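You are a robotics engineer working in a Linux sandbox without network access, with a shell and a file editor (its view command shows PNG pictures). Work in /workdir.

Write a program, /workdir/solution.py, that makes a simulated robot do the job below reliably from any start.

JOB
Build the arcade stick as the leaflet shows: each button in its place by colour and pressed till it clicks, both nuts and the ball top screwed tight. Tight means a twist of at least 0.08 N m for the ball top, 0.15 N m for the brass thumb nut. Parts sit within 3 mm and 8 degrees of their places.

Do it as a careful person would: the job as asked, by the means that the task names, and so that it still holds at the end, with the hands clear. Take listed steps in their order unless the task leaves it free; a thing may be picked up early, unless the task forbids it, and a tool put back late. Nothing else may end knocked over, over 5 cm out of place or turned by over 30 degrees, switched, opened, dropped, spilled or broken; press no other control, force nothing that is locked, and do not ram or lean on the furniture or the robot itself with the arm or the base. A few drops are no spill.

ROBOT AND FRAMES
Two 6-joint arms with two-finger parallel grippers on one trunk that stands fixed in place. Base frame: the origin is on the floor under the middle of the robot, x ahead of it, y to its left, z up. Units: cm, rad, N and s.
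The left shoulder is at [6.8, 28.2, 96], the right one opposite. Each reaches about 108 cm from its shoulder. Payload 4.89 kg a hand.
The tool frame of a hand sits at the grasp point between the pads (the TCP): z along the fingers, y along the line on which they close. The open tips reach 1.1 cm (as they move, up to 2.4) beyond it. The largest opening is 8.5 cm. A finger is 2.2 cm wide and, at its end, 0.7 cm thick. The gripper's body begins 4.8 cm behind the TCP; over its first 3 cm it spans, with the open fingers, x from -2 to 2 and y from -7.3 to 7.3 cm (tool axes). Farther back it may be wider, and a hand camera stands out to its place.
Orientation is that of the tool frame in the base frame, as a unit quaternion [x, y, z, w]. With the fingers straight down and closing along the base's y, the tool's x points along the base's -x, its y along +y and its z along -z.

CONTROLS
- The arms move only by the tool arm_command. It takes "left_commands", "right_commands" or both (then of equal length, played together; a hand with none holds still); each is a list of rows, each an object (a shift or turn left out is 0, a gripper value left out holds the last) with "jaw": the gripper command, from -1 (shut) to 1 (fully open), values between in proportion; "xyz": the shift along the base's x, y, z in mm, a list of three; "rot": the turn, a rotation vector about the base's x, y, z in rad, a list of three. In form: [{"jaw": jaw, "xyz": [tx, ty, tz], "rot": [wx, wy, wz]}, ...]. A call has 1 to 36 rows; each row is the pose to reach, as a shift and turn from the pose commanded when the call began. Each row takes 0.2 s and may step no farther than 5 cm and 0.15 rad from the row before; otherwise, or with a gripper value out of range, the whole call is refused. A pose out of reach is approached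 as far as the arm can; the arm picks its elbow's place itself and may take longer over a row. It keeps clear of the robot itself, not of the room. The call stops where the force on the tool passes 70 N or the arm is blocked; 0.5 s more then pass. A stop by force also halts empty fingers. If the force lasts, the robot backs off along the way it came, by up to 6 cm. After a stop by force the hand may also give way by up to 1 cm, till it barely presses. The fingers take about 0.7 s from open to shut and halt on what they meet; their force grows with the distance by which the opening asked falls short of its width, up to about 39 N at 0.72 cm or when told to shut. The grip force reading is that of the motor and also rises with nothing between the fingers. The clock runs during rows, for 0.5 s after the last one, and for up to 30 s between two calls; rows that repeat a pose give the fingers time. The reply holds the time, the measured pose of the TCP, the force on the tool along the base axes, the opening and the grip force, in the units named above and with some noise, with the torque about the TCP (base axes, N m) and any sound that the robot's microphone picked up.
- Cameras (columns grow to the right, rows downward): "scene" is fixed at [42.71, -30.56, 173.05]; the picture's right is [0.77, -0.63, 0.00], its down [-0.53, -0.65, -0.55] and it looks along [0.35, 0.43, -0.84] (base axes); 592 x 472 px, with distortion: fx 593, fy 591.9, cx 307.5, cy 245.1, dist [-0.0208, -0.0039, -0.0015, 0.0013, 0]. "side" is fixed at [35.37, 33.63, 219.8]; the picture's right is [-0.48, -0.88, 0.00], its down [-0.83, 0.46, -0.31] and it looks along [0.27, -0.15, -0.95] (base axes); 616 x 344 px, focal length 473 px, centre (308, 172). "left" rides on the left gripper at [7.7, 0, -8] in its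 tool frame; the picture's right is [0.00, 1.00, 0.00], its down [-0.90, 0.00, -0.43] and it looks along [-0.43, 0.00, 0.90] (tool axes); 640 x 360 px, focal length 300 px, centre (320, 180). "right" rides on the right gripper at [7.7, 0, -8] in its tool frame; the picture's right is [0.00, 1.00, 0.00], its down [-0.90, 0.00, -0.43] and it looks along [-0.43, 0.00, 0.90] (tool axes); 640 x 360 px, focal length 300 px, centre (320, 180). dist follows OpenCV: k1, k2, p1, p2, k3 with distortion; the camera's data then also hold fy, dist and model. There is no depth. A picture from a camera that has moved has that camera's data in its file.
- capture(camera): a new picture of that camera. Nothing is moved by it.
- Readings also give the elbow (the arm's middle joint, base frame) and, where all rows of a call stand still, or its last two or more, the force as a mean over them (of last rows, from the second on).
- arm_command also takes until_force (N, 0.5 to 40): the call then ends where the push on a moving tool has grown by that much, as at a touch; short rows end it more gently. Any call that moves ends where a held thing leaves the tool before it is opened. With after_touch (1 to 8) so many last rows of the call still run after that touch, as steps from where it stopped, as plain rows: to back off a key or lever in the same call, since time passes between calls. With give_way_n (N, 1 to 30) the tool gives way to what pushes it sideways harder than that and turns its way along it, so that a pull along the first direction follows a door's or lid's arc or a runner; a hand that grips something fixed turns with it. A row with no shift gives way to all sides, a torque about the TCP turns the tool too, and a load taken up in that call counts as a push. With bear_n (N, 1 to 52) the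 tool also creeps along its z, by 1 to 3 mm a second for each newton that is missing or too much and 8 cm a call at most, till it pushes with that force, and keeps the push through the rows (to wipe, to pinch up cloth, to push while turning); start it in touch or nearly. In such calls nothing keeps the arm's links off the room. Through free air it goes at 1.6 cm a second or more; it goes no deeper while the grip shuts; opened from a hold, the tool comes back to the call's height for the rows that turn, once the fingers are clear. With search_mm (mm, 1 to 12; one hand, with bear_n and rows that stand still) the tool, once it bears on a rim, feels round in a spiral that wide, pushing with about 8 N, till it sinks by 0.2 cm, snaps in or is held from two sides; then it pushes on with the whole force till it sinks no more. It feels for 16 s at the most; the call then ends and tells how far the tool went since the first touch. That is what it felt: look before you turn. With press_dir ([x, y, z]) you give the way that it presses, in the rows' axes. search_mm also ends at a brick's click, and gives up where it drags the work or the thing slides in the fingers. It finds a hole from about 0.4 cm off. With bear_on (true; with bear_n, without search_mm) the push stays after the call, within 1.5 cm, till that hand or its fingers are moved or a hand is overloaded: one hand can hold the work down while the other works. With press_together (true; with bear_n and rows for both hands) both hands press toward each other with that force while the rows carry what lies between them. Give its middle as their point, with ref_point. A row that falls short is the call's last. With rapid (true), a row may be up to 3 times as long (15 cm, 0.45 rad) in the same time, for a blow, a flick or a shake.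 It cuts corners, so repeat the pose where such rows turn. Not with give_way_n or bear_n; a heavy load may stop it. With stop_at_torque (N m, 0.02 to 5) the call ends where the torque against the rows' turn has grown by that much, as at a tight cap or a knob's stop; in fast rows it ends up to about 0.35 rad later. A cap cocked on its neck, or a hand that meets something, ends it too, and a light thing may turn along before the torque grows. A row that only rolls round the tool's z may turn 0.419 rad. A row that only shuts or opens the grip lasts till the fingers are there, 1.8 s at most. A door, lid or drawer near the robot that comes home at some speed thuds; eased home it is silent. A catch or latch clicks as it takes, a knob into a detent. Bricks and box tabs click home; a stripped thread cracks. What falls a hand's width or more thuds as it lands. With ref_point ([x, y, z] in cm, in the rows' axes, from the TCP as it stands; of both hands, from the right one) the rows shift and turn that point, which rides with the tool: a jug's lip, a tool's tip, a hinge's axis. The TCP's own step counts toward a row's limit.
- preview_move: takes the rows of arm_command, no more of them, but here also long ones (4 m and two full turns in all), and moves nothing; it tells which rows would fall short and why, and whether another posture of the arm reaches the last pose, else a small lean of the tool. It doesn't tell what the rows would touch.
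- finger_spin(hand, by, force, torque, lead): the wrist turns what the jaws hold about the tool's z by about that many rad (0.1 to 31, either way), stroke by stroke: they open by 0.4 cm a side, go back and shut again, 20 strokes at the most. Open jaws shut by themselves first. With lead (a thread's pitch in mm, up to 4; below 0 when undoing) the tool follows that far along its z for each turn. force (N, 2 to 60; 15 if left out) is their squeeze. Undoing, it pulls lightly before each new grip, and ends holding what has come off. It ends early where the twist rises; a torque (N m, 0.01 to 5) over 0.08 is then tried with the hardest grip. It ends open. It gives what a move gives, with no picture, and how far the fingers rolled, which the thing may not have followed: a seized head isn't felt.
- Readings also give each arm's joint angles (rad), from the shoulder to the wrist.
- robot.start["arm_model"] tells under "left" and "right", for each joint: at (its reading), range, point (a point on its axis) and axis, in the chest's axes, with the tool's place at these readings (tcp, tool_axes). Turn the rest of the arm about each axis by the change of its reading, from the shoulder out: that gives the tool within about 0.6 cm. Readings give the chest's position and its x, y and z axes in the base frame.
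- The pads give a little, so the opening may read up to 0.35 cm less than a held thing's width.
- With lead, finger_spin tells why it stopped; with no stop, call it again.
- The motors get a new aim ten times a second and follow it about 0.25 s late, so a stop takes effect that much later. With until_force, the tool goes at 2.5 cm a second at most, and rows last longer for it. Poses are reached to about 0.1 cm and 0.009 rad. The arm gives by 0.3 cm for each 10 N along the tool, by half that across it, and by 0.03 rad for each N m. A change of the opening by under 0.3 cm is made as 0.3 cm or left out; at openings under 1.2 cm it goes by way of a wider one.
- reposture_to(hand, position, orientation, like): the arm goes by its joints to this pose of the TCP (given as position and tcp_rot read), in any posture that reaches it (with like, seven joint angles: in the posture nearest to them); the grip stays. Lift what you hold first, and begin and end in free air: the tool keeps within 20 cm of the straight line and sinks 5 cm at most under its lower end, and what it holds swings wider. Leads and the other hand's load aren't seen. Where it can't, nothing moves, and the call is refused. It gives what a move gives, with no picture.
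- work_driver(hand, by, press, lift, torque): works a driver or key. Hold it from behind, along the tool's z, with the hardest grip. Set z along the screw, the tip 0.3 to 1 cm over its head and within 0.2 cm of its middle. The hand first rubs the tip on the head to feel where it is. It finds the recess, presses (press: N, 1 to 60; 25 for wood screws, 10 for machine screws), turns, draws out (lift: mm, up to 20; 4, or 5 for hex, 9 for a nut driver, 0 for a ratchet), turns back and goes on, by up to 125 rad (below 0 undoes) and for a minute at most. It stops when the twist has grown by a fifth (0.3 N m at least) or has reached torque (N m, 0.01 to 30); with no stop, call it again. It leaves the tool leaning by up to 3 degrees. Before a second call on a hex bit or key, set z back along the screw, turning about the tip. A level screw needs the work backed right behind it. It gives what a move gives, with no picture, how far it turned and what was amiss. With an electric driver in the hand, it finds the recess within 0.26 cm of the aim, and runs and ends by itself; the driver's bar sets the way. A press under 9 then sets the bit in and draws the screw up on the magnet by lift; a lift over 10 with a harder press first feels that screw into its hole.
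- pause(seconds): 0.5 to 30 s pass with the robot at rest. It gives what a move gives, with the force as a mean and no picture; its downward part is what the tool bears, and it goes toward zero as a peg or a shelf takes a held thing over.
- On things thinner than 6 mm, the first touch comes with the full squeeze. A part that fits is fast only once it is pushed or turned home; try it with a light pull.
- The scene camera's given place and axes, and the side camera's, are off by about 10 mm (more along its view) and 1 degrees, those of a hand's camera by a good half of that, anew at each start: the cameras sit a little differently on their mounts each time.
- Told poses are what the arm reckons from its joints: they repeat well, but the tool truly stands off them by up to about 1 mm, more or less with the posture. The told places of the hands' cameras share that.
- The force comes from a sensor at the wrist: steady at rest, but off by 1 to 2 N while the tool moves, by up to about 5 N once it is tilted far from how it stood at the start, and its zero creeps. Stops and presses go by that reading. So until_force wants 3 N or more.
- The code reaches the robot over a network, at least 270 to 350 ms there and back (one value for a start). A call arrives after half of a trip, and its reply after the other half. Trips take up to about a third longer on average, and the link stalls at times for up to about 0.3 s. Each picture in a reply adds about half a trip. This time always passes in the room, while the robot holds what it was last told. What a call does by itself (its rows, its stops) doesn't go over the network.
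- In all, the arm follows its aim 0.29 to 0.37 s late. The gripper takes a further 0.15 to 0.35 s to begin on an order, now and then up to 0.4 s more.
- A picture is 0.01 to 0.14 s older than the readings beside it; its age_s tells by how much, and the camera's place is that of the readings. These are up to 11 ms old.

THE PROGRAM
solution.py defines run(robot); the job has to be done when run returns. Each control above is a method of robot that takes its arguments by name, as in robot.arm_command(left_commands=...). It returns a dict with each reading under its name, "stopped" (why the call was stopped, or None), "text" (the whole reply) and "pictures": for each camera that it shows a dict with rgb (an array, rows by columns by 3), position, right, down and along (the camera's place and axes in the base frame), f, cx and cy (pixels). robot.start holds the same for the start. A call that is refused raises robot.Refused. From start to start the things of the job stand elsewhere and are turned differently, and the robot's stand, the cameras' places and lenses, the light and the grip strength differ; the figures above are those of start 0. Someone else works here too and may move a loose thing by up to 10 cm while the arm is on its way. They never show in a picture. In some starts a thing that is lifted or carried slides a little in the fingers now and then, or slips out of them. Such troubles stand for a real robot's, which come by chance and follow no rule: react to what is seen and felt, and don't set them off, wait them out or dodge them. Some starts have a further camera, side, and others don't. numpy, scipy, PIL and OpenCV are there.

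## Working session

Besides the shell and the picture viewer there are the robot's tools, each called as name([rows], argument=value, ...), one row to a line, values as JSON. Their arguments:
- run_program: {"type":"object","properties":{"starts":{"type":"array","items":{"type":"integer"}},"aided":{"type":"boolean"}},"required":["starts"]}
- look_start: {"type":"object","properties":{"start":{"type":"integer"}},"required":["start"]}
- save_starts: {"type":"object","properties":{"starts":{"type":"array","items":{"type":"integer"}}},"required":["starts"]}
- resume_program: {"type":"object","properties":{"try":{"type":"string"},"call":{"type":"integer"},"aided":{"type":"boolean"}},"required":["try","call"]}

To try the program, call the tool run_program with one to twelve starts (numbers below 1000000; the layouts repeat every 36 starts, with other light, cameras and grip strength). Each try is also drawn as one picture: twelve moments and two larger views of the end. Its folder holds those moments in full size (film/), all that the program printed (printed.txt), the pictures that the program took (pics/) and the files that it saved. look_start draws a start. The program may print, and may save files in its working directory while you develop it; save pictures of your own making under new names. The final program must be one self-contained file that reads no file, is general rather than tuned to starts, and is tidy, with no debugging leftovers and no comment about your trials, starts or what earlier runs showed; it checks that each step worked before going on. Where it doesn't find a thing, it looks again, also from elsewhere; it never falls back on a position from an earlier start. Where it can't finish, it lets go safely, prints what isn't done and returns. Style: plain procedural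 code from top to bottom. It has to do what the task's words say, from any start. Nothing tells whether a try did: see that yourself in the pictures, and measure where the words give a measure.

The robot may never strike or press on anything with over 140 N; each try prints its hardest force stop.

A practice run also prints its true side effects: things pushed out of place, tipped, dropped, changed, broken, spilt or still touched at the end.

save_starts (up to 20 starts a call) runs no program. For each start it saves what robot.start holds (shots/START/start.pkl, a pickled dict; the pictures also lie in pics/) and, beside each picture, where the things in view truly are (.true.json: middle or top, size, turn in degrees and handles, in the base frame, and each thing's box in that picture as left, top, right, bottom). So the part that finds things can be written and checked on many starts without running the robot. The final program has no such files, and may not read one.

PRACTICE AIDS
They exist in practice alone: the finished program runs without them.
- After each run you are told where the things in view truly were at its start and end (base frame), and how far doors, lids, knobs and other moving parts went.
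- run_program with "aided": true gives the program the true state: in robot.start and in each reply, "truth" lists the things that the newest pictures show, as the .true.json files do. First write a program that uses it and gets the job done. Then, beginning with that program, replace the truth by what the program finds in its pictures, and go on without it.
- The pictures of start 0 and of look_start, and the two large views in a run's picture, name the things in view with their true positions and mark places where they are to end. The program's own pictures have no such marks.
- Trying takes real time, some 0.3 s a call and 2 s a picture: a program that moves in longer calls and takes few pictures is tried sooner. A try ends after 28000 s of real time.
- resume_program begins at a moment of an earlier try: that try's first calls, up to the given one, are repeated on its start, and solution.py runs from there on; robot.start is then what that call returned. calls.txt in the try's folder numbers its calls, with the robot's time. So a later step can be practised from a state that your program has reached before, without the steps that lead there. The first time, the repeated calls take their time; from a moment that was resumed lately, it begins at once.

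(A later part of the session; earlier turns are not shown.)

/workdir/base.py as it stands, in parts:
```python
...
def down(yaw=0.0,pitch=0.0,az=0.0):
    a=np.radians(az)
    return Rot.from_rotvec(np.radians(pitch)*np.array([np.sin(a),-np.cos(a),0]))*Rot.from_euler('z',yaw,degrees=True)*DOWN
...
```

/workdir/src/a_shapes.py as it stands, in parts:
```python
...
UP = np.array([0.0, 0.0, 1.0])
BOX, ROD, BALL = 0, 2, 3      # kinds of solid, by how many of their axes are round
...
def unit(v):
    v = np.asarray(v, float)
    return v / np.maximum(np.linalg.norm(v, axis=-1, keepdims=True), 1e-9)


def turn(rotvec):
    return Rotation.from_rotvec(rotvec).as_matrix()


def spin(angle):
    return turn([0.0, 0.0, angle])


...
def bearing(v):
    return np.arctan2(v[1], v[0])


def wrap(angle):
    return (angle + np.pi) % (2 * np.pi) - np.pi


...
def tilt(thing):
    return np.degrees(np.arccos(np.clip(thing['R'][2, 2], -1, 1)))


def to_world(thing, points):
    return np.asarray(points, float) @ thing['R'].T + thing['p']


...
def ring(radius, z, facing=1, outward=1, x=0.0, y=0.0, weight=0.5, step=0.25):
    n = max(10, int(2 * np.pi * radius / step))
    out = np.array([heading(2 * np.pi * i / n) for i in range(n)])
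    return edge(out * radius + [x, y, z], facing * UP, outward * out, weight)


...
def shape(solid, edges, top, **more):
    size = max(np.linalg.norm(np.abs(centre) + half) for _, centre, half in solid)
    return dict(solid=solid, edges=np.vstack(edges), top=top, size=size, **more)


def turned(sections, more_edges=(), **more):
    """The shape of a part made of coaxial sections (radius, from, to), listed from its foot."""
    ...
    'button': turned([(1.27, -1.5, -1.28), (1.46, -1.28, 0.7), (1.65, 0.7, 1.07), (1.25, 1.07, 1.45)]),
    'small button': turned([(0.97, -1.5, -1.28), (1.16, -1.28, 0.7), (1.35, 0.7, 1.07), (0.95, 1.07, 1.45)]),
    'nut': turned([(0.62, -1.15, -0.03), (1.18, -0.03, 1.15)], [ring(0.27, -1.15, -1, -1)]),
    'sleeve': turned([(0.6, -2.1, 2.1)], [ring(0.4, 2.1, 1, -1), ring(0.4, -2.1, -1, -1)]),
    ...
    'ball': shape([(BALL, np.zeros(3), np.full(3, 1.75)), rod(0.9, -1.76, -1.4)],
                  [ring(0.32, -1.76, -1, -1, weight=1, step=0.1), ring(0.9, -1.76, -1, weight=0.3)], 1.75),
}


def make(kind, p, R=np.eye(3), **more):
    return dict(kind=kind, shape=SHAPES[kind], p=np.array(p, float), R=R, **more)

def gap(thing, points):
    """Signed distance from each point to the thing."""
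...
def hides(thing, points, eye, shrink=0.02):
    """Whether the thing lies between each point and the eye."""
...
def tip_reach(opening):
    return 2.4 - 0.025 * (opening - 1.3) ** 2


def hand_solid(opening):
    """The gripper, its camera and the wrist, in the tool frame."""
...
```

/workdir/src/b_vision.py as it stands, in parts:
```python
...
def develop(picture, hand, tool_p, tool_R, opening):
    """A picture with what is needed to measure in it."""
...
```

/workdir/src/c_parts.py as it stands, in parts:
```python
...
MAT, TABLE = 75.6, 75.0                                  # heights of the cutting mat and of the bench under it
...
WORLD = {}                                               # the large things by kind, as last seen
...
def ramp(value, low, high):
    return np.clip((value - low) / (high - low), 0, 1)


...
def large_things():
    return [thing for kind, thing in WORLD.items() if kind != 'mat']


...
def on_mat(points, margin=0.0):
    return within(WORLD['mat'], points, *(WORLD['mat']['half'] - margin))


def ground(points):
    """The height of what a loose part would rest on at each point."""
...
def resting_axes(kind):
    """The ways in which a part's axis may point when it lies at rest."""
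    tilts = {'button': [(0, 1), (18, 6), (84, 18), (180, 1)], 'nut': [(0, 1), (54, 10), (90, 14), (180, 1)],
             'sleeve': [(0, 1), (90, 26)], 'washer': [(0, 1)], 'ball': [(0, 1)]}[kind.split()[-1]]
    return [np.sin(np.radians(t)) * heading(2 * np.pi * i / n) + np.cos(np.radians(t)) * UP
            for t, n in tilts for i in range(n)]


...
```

View /workdir/v/a.png

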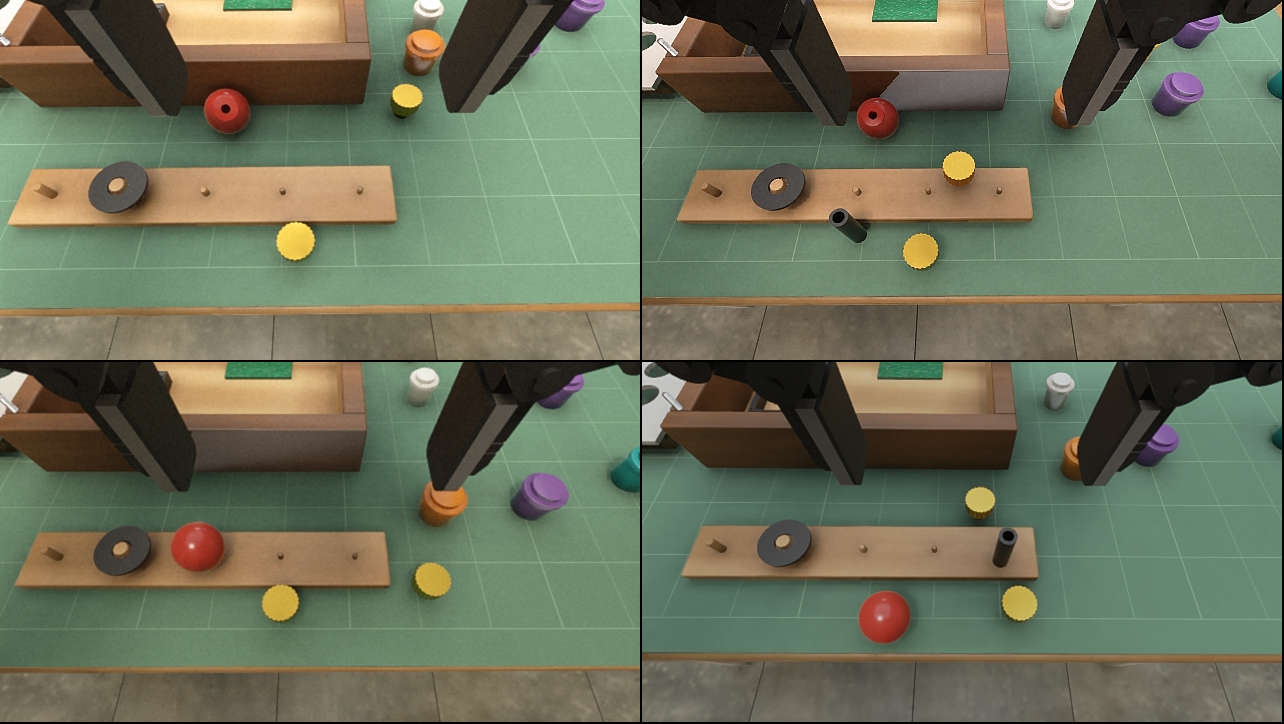

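```bash
cd /workdir && cat > src/d_plan.py <<'E'


# ---------------------------------------------------------------- what the arms reach, and what is in their way

SIDE = {'left': 1.0, 'right': -1.0}
DOWN = np.diag([-1.0, 1.0, -1.0])
CAMERA_AT, CAMERA_ALONG = np.array([7.7, 0.0, -8.0]), np.array([-0.432, 0.0, 0.902])
SPINS = np.arange(24) * np.pi / 12
NEVER = 1000.0                                           # the cost of a pose that can't be used
FULL_STRETCH = 79.8

# Where each kind is held (in its own frame), its width there, and how far the finger tips reach past that point.
GRIPS = {'button': ([0, 0, 0.88], 3.3, 0.6), 'small button': ([0, 0, 0.88], 2.7, 0.6), 'nut': ([0, 0, 0.55], 2.36, 0.7),
         'sleeve': ([0, 0, 1.4], 1.2, 0.7), 'washer': ([0, 0, 0], 3.8, 0.35), 'ball': ([0, 0, 0], 3.5, 0.9),
         'lever': ([0, 0, -0.6], 5.0, 0.6), 'panel': ([-1.1, -2.2, -0.2], 1.0, 1.6)}


def arm_base(hand):
    return np.array([6.0, 42.0 * SIDE[hand], 96.0])


def distance_out(hand, points):
    return np.linalg.norm((points - arm_base(hand))[..., :2], axis=-1)


def wrist(hand, p, z):
    """For a tool at p that points along z: the centres of the wrist's joints, and the direction of zero roll."""
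    last = p - 24.2 * z
    way = last - arm_base(hand)
    azimuth = np.arctan2(way[..., 1], way[..., 0]) + SIDE[hand] * np.arcsin(13.4 / np.maximum(distance_out(hand, last), 14))
    across = np.stack([-np.sin(azimuth), np.cos(azimuth), 0 * azimuth], axis=-1)
    outward = unit(np.cross(z, across))
    middle = last - 10 * outward
    return np.stack([middle + SIDE[hand] * 13.4 * across, middle, last], axis=-2), outward


def stretch(hand, p, z):
    return np.linalg.norm(wrist(hand, p, z)[0][..., 0, :] - arm_base(hand), axis=-1)


def roll_of(hand, p, R):
    outward = wrist(hand, p, R[..., 2])[1]
    return np.arctan2(-(R[..., 0] * np.cross(outward, R[..., 2])).sum(-1), -(R[..., 0] * outward).sum(-1))


def rolled(hand, p, z, roll):
    outward = wrist(hand, p, z)[1]
    x = -outward * np.cos(roll)[..., None] - np.cross(outward, z) * np.sin(roll)[..., None]
    return np.stack([x, np.cross(z, x), z], axis=-1)


def strain(hand, p, R):
    """The cost of each tool pose for the arm's joints."""
    joints = wrist(hand, p, R[..., 2])[0]
    sideways = np.abs((unit(joints[..., 0, :] - joints[..., 1, :]) * R[..., 2]).sum(-1))
    length, roll = stretch(hand, p, R[..., 2]), np.abs(roll_of(hand, p, R))
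    beyond = (length > FULL_STRETCH) | (length < 25) | (roll > 2.85) | (sideways > 0.87)
    return ramp(length, FULL_STRETCH - 2.5, FULL_STRETCH) + 0.1 * roll + NEVER * beyond


def probes(opening):
    """Points all over the hand, in the tool frame, each with the room that it needs."""
    rows = [[0, 0, z, 5.0] for z in (-13, -16, -20)]
    for kind, centre, half in hand_solid(opening):
        if kind == BOX:
            step = 1.15 if centre[2] > -2 else 1.9
            axes = [np.linspace(-h, h, int(np.ceil(2 * h / step)) + 1) for h in half]
            points = centre + np.stack(np.meshgrid(*axes), axis=-1).reshape(-1, 3)
            rows += list(np.c_[points, np.minimum(0.08 + 0.13 * (tip_reach(opening) - points[:, 2]), 1.2)])
    return np.array(rows)


def clearances(hand, p, R, probed, things):
    """For each tool pose, the room to spare from the bench and from each thing."""
    points = np.concatenate([p[:, None] + probed[:, :3] @ R.transpose(0, 2, 1), wrist(hand, p, R[..., 2])[0]], axis=1)
    room = np.broadcast_to(np.r_[probed[:, 3], 7.5, 7.5, 7.5], points.shape[:2])
    floor = np.where(on_mat(points, -0.3), MAT, TABLE) if 'mat' in WORLD else MAT
    spare = [(points[..., 2] - floor - room).min(1)]
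    for thing in things:
        near = np.linalg.norm(points - thing['p'], axis=2) < thing['shape']['size'] + room + 2
        if near.any():
            free = np.full(near.shape, 9.0)
            free[near] = gap(thing, points[near]) - room[near]
            spare.append(free.min(1))
    return np.array(spare)


def pose_cost(hand, p, R, opening, things, lift=4.0):
    """The cost of working at each tool pose, coming from straight above."""
    cost = np.maximum(strain(hand, p, R), strain(hand, p + lift * UP, R))
    usable = cost < NEVER
    if usable.any():
        spare = clearances(hand, p[usable], R[usable], probes(opening), things)
        cost[usable] += (4 * ramp(spare[1:], 0.9, -0.3) ** 3).sum(0) + NEVER * (spare.min(0) < -0.3)
    return cost


def leaning(spins, lean):
    """Tool orientations that close level, turned by each of the spins and leaning about the closing line."""
    return Rotation.from_rotvec(np.outer(spins, UP)).as_matrix() @ turn([0, lean, 0]) @ DOWN


def pad_bottom(p, R, opening):
    corners = np.array([[x, y * (opening / 2 + 0.7), tip_reach(opening)] for x in (-1.1, 1.1) for y in (-1, 1)])
    return p[..., 2] + (R[..., 2, :] @ corners.T).min(-1)


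def jaw_for(kind):
    return GRIPS[kind][1] + (1.9 if kind == 'panel' else 0.9)


def plan_move(hand, part, goal, goal_tilt=0.0, pick_spins=SPINS, place_spins=SPINS, sweep=0, past=()):
    """The cheapest way to take the part and to set it with its origin at the goal and its axis at the given tilt.

    With sweep, the hand needs room to turn by that many spins either way at the goal.
    """
    kind = part['kind']
    point, width, depth = GRIPS[kind]
    point, opening = np.array(point, float), jaw_for(kind)
    things = [thing for thing in obstacles() if thing is not part]
    at_goal = [thing for thing in things if thing['kind'] not in past]
    body = part['R']
    if kind in ROUND:
        downhill, slope = bearing(body[:, 2]), np.radians(tilt(part))
        body = spin(downhill) @ turn([0, slope, 0])
        if slope > np.radians(40):
            pick_spins = np.array([0, np.pi]) if slope < np.radians(172) else SPINS
    floor = ground(to_world(part, point))
    leans = np.radians(np.arange(-180, 180, 6) if kind in ROUND else [0])
    best = dict(cost=NEVER)
    options = []
    for lean in leans:
        R = body @ leaning(pick_spins, lean)
        set_lean = min(wrap(lean + goal_tilt), wrap(lean - goal_tilt), key=abs)
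        slant = np.arccos(np.clip(-R[:, 2, 2], -1, 1))
        cost = 2.5 * slant ** 2 + 0.6 * slant + 3 * np.abs(R[:, 2, 1]) + 2.5 * set_lean ** 2 + 0.6 * abs(set_lean)
        cost += NEVER * (np.maximum(slant, abs(set_lean)) > 1.06)
        options.append((cost.min(), lean, set_lean, R, cost))
    for least, lean, set_lean, R, cost in sorted(options, key=lambda option: option[0]):
        if least >= best['cost']:
            break
        p = to_world(part, point) - R[:, :, 2] * (tip_reach(width) - depth)
        raised = np.maximum(floor + 0.15 - pad_bottom(p, R, width), 0)
        p = p + np.outer(raised, UP)
        cost = cost + raised + pose_cost(hand, p, R, opening, things)
        i = cost.argmin()
        if cost[i] >= best['cost']:
            continue
        held = dict(part, p=(part['p'] - p[i]) @ R[i], R=R[i].T @ part['R'])
        set_R = leaning(place_spins, set_lean)
        set_p = goal - set_R @ held['p']
        set_costs = pose_cost(hand, set_p, set_R, opening, at_goal)
        swept = np.max([np.roll(set_costs, k) for k in range(-sweep, sweep + 1)], axis=0)
        j = swept.argmin()
        if cost[i] + swept[j] < best['cost']:
            best = dict(cost=cost[i] + swept[j], hand=hand, part=part, pick_p=p[i], pick_R=R[i], set_p=set_p[j],
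                        set_R=set_R[j], spin_costs=np.roll(set_costs, -j), lean=np.degrees([lean, set_lean]))
    return best


def cheapest(plans):
    return min(plans, key=lambda plan: plan['cost'])


def viewpoints(hand, point, distance):
    """Tool poses whose camera looks at the point, with the direction to that camera and a cost for each."""
    R = np.vstack([leaning(SPINS, lean) for lean in np.radians([-30, -15, 0, 12, 25])] * 3)
    further = np.repeat([0.0, 7.0, 15.0], len(R) // 3)
    to_eye = -R @ CAMERA_ALONG
    eyes = point + to_eye * (distance + further)[:, None]
    p = eyes - R @ CAMERA_AT
    things = obstacles()
    cost = strain(hand, p, R) + 0.12 * further + 0.8 * np.arccos(to_eye[:, 2]) ** 2
    usable = cost < NEVER
    cost[usable] += NEVER * (clearances(hand, p[usable], R[usable], probes(8.5), things).min(0) < 1.5)
    for thing in large_things():
        if gap(thing, point) > 0.1:
            cost += 4 * hides(thing, np.tile(point, (len(p), 1)), eyes)
    return p, R, to_eye, cost
E
cat > src/e_move.py <<'E'


# ---------------------------------------------------------------- moving the hands

STATE = {}                  # the robot, its last reply, and the hand that is at work
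AIM = {}                    # the pose that each hand was last told
HELD = {}                   # what each hand holds, in its tool frame
PARKING = {'left': np.array([46.0, 54.0, 110.0]), 'right': np.array([44.0, -50.0, 110.0])}


class Setback(Exception):
    """Something didn't go as expected, so the step has to be begun again."""


def pose(hand):
    reply = STATE['reply']
    return np.array(reply[hand + '_position'], float), Rotation.from_quat(reply[hand + '_tcp_rot']).as_matrix()


def opening_of(hand):
    return STATE['reply'][hand + '_gripper_width']


def angle_between(R0, R1):
    return Rotation.from_matrix(R1 @ R0.T).magnitude()


def command(hand, poses, opening=None, **options):
    """Sends the hand through the poses; tells whether it got to the last one without a stop."""
    for first in range(0, len(poses), 24):
        p0, R0 = AIM[hand]
        some = poses[first:first + 24]
        rows = [{'xyz': (10 * (p - p0)).tolist(), 'rot': Rotation.from_matrix(R @ R0.T).as_rotvec().tolist()} for p, R in some]
        if opening is not None:
            rows[0]['jaw'] = float(np.clip(opening / 4.25 - 1, -1, 1))
        reply = STATE['reply'] = STATE['robot'].arm_command(**{hand + '_commands': rows}, **options)
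        logcall(hand, some, opening, options)  #D
        p, R = pose(hand)
        fell_short = np.linalg.norm(p - some[-1][0]) > 1.0 or angle_between(R, some[-1][1]) > 0.08
        AIM[hand] = (p, R) if reply['stopped'] or fell_short or 'bear_n' in options else some[-1]
        if reply['stopped'] or fell_short:
            return False
    return True


def line(start, end, step):
    (p0, R0), (p1, R1) = start, end
    twist = Rotation.from_matrix(R1 @ R0.T).as_rotvec()
    n = int(max(np.linalg.norm(p1 - p0) / step, np.linalg.norm(twist) / 0.13)) + 1
    return [(p0 + t * (p1 - p0), turn(t * twist) @ R0) for t in np.arange(1, n + 1) / n]


def move(hand, p, R=None, step=1.5, **options):
    return command(hand, line(AIM[hand], (p, AIM[hand][1] if R is None else R), step), **options)


def set_jaw(hand, opening):
    command(hand, [AIM[hand]], opening)


def check_hold(hand):
    if hand in HELD and opening_of(hand) < 0.45 * GRIPS[HELD[hand]['kind']][1]:
        raise Setback(f"the {HELD[hand]['kind']} has left the hand")


def rise(hand, height):
    """Lifts the hand straight up, drawing it in where the arm is too short for that."""
    p, R = AIM[hand]
    move(hand, drawn_in(hand, p + height * UP, R[:, 2]))
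    check_hold(hand)


def drawn_in(hand, p, z):
    for _ in range(4):
        too_far = np.maximum(stretch(hand, p, z) - FULL_STRETCH, 0)
        p = p - too_far[..., None] * unit((p - arm_base(hand)) * [1, 1, 0])
    return p


def route(hand, end, opening):
    """Poses from where the hand is to the end: up, across as low as is safe, and down."""
    start = AIM[hand]
    rolls = roll_of(hand, *start), roll_of(hand, *end)
    n = int(max(np.linalg.norm(end[0] - start[0]) / 2.0, abs(rolls[1] - rolls[0]) / 0.1, angle_between(start[1], end[1]) / 0.1))
    t = np.linspace(0, 1, n + 2)
    z = unit(start[1][:, 2] + np.outer(t, end[1][:, 2] - start[1][:, 2]))
    probed = np.vstack([probes(opening), probes(opening_of(hand))])
    if hand in HELD:
        points = to_world(HELD[hand], HELD[hand]['shape']['edges'][::2, :3])
        probed = np.vstack([probed, np.c_[points, np.full(len(points), 0.1)]])
    things = obstacles()
    for height in min(start[0][2], end[0][2]) + np.arange(0, 24, 1.0):
        p = start[0] + np.outer(t, end[0] - start[0])
        p[:, 2] = np.maximum(p[:, 2], height)
        p = drawn_in(hand, p, z)
        R = rolled(hand, p, z, rolls[0] + t * (rolls[1] - rolls[0]))
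        if clearances(hand, p, R, probed, things).min() > 1.0:
            break
    poses = []
    if np.linalg.norm(p[0] - start[0]) > 0.2:
        poses = line(start, (p[0], R[0]), 1.5) + [(p[0], R[0])]
    turning = np.linalg.norm(p[1] - p[0]) > 1.2 and angle_between(R[0], R[1]) < 0.06
    for i in list(range(2, len(p) - 1, 2) if turning else range(1, len(p) - 1)) + [len(p) - 1]:
        poses += line(poses[-1] if poses else start, (p[i], R[i]), 4.5)
    if np.linalg.norm(p[-1] - end[0]) > 0.2:
        poses += [poses[-1]] + line(poses[-1], end, 1.5)
    return poses + [end]


def travel(hand, p, R, opening=None):
    """Takes the hand through free air to the pose, after the other hand has made way."""
    if STATE['working'] not in (hand, None):
        park(STATE['working'])
    STATE['working'] = hand
    end = drawn_in(hand, p, R[:, 2]), R
    arrived = command(hand, route(hand, end, opening_of(hand) if opening is None else opening), opening)
    check_hold(hand)
    if not arrived:
        raise Setback('the hand was stopped on its way')
    p, R = pose(hand)
    if np.linalg.norm(p - end[0]) > 0.12 or angle_between(R, end[1]) > 0.012:
        AIM[hand] = p, R


def park(hand):
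    STATE['working'] = None
    travel(hand, PARKING[hand], DOWN)
    STATE['working'] = None


def look(hand):
    picture = STATE['robot'].capture(camera=hand)['pictures'][hand]
    logpic(hand, picture)  #D
    return develop(picture, hand, *pose(hand), opening_of(hand))


def views_of(hand, point, count=2, distance=21.0):
    """Pictures of the point from well-spread directions."""
    p, R, to_eye, cost = viewpoints(hand, point, distance)
    views = []
    for _ in range(count):
        i = (cost + 0.15 * np.abs(roll_of(hand, p, R) - roll_of(hand, *AIM[hand]))).argmin()
        if cost[i] >= NEVER:
            raise Setback('there is no good place to look from')
        travel(hand, p[i], R[i], 8.5)
        views.append(look(hand))
        cost = cost + 4 * ramp(np.degrees(np.arccos(np.clip(to_eye @ to_eye[i], -1, 1))), 42, 10)
    return views


def nearer_hand(point):
    """The left hand does most of the work; the right one serves what lies too far from it."""
    return 'left' if distance_out('left', point) < max(94, distance_out('right', point)) else 'right'
E
python3 - <<'E'
import re
s=open('/workdir/src/a_shapes.py').read()
s=s.replace("""    'nut': turned([(0.62, -1.15, -0.03), (1.18, -0.03, 1.15)], [ring(0.27, -1.15, -1, -1)]),""","""    'nut': turned([(0.62, -1.1, -0.05), (1.18, -0.05, 1.1)], [ring(0.27, -1.1, -1, -1)]),""")
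s=s.replace("""ring(0.9, -1.76, -1, weight=0.3)], 1.75),
}
""","""ring(0.9, -1.76, -1, weight=0.3)], 1.75),
    'peg': turned([(0.35, -2.0, 0)]),
    'spot': turned([(1.8, -1.5, 1.8)]),
}
ROUND = ('button', 'small button', 'nut', 'sleeve', 'washer', 'ball')
""")
open('/workdir/src/a_shapes.py','w').write(s)
s=open('/workdir/src/c_parts.py').read()
s=s.replace("(54, 10)","(63, 12)")
open('/workdir/src/c_parts.py','w').write(s)
E
```

```text
(no output)
```

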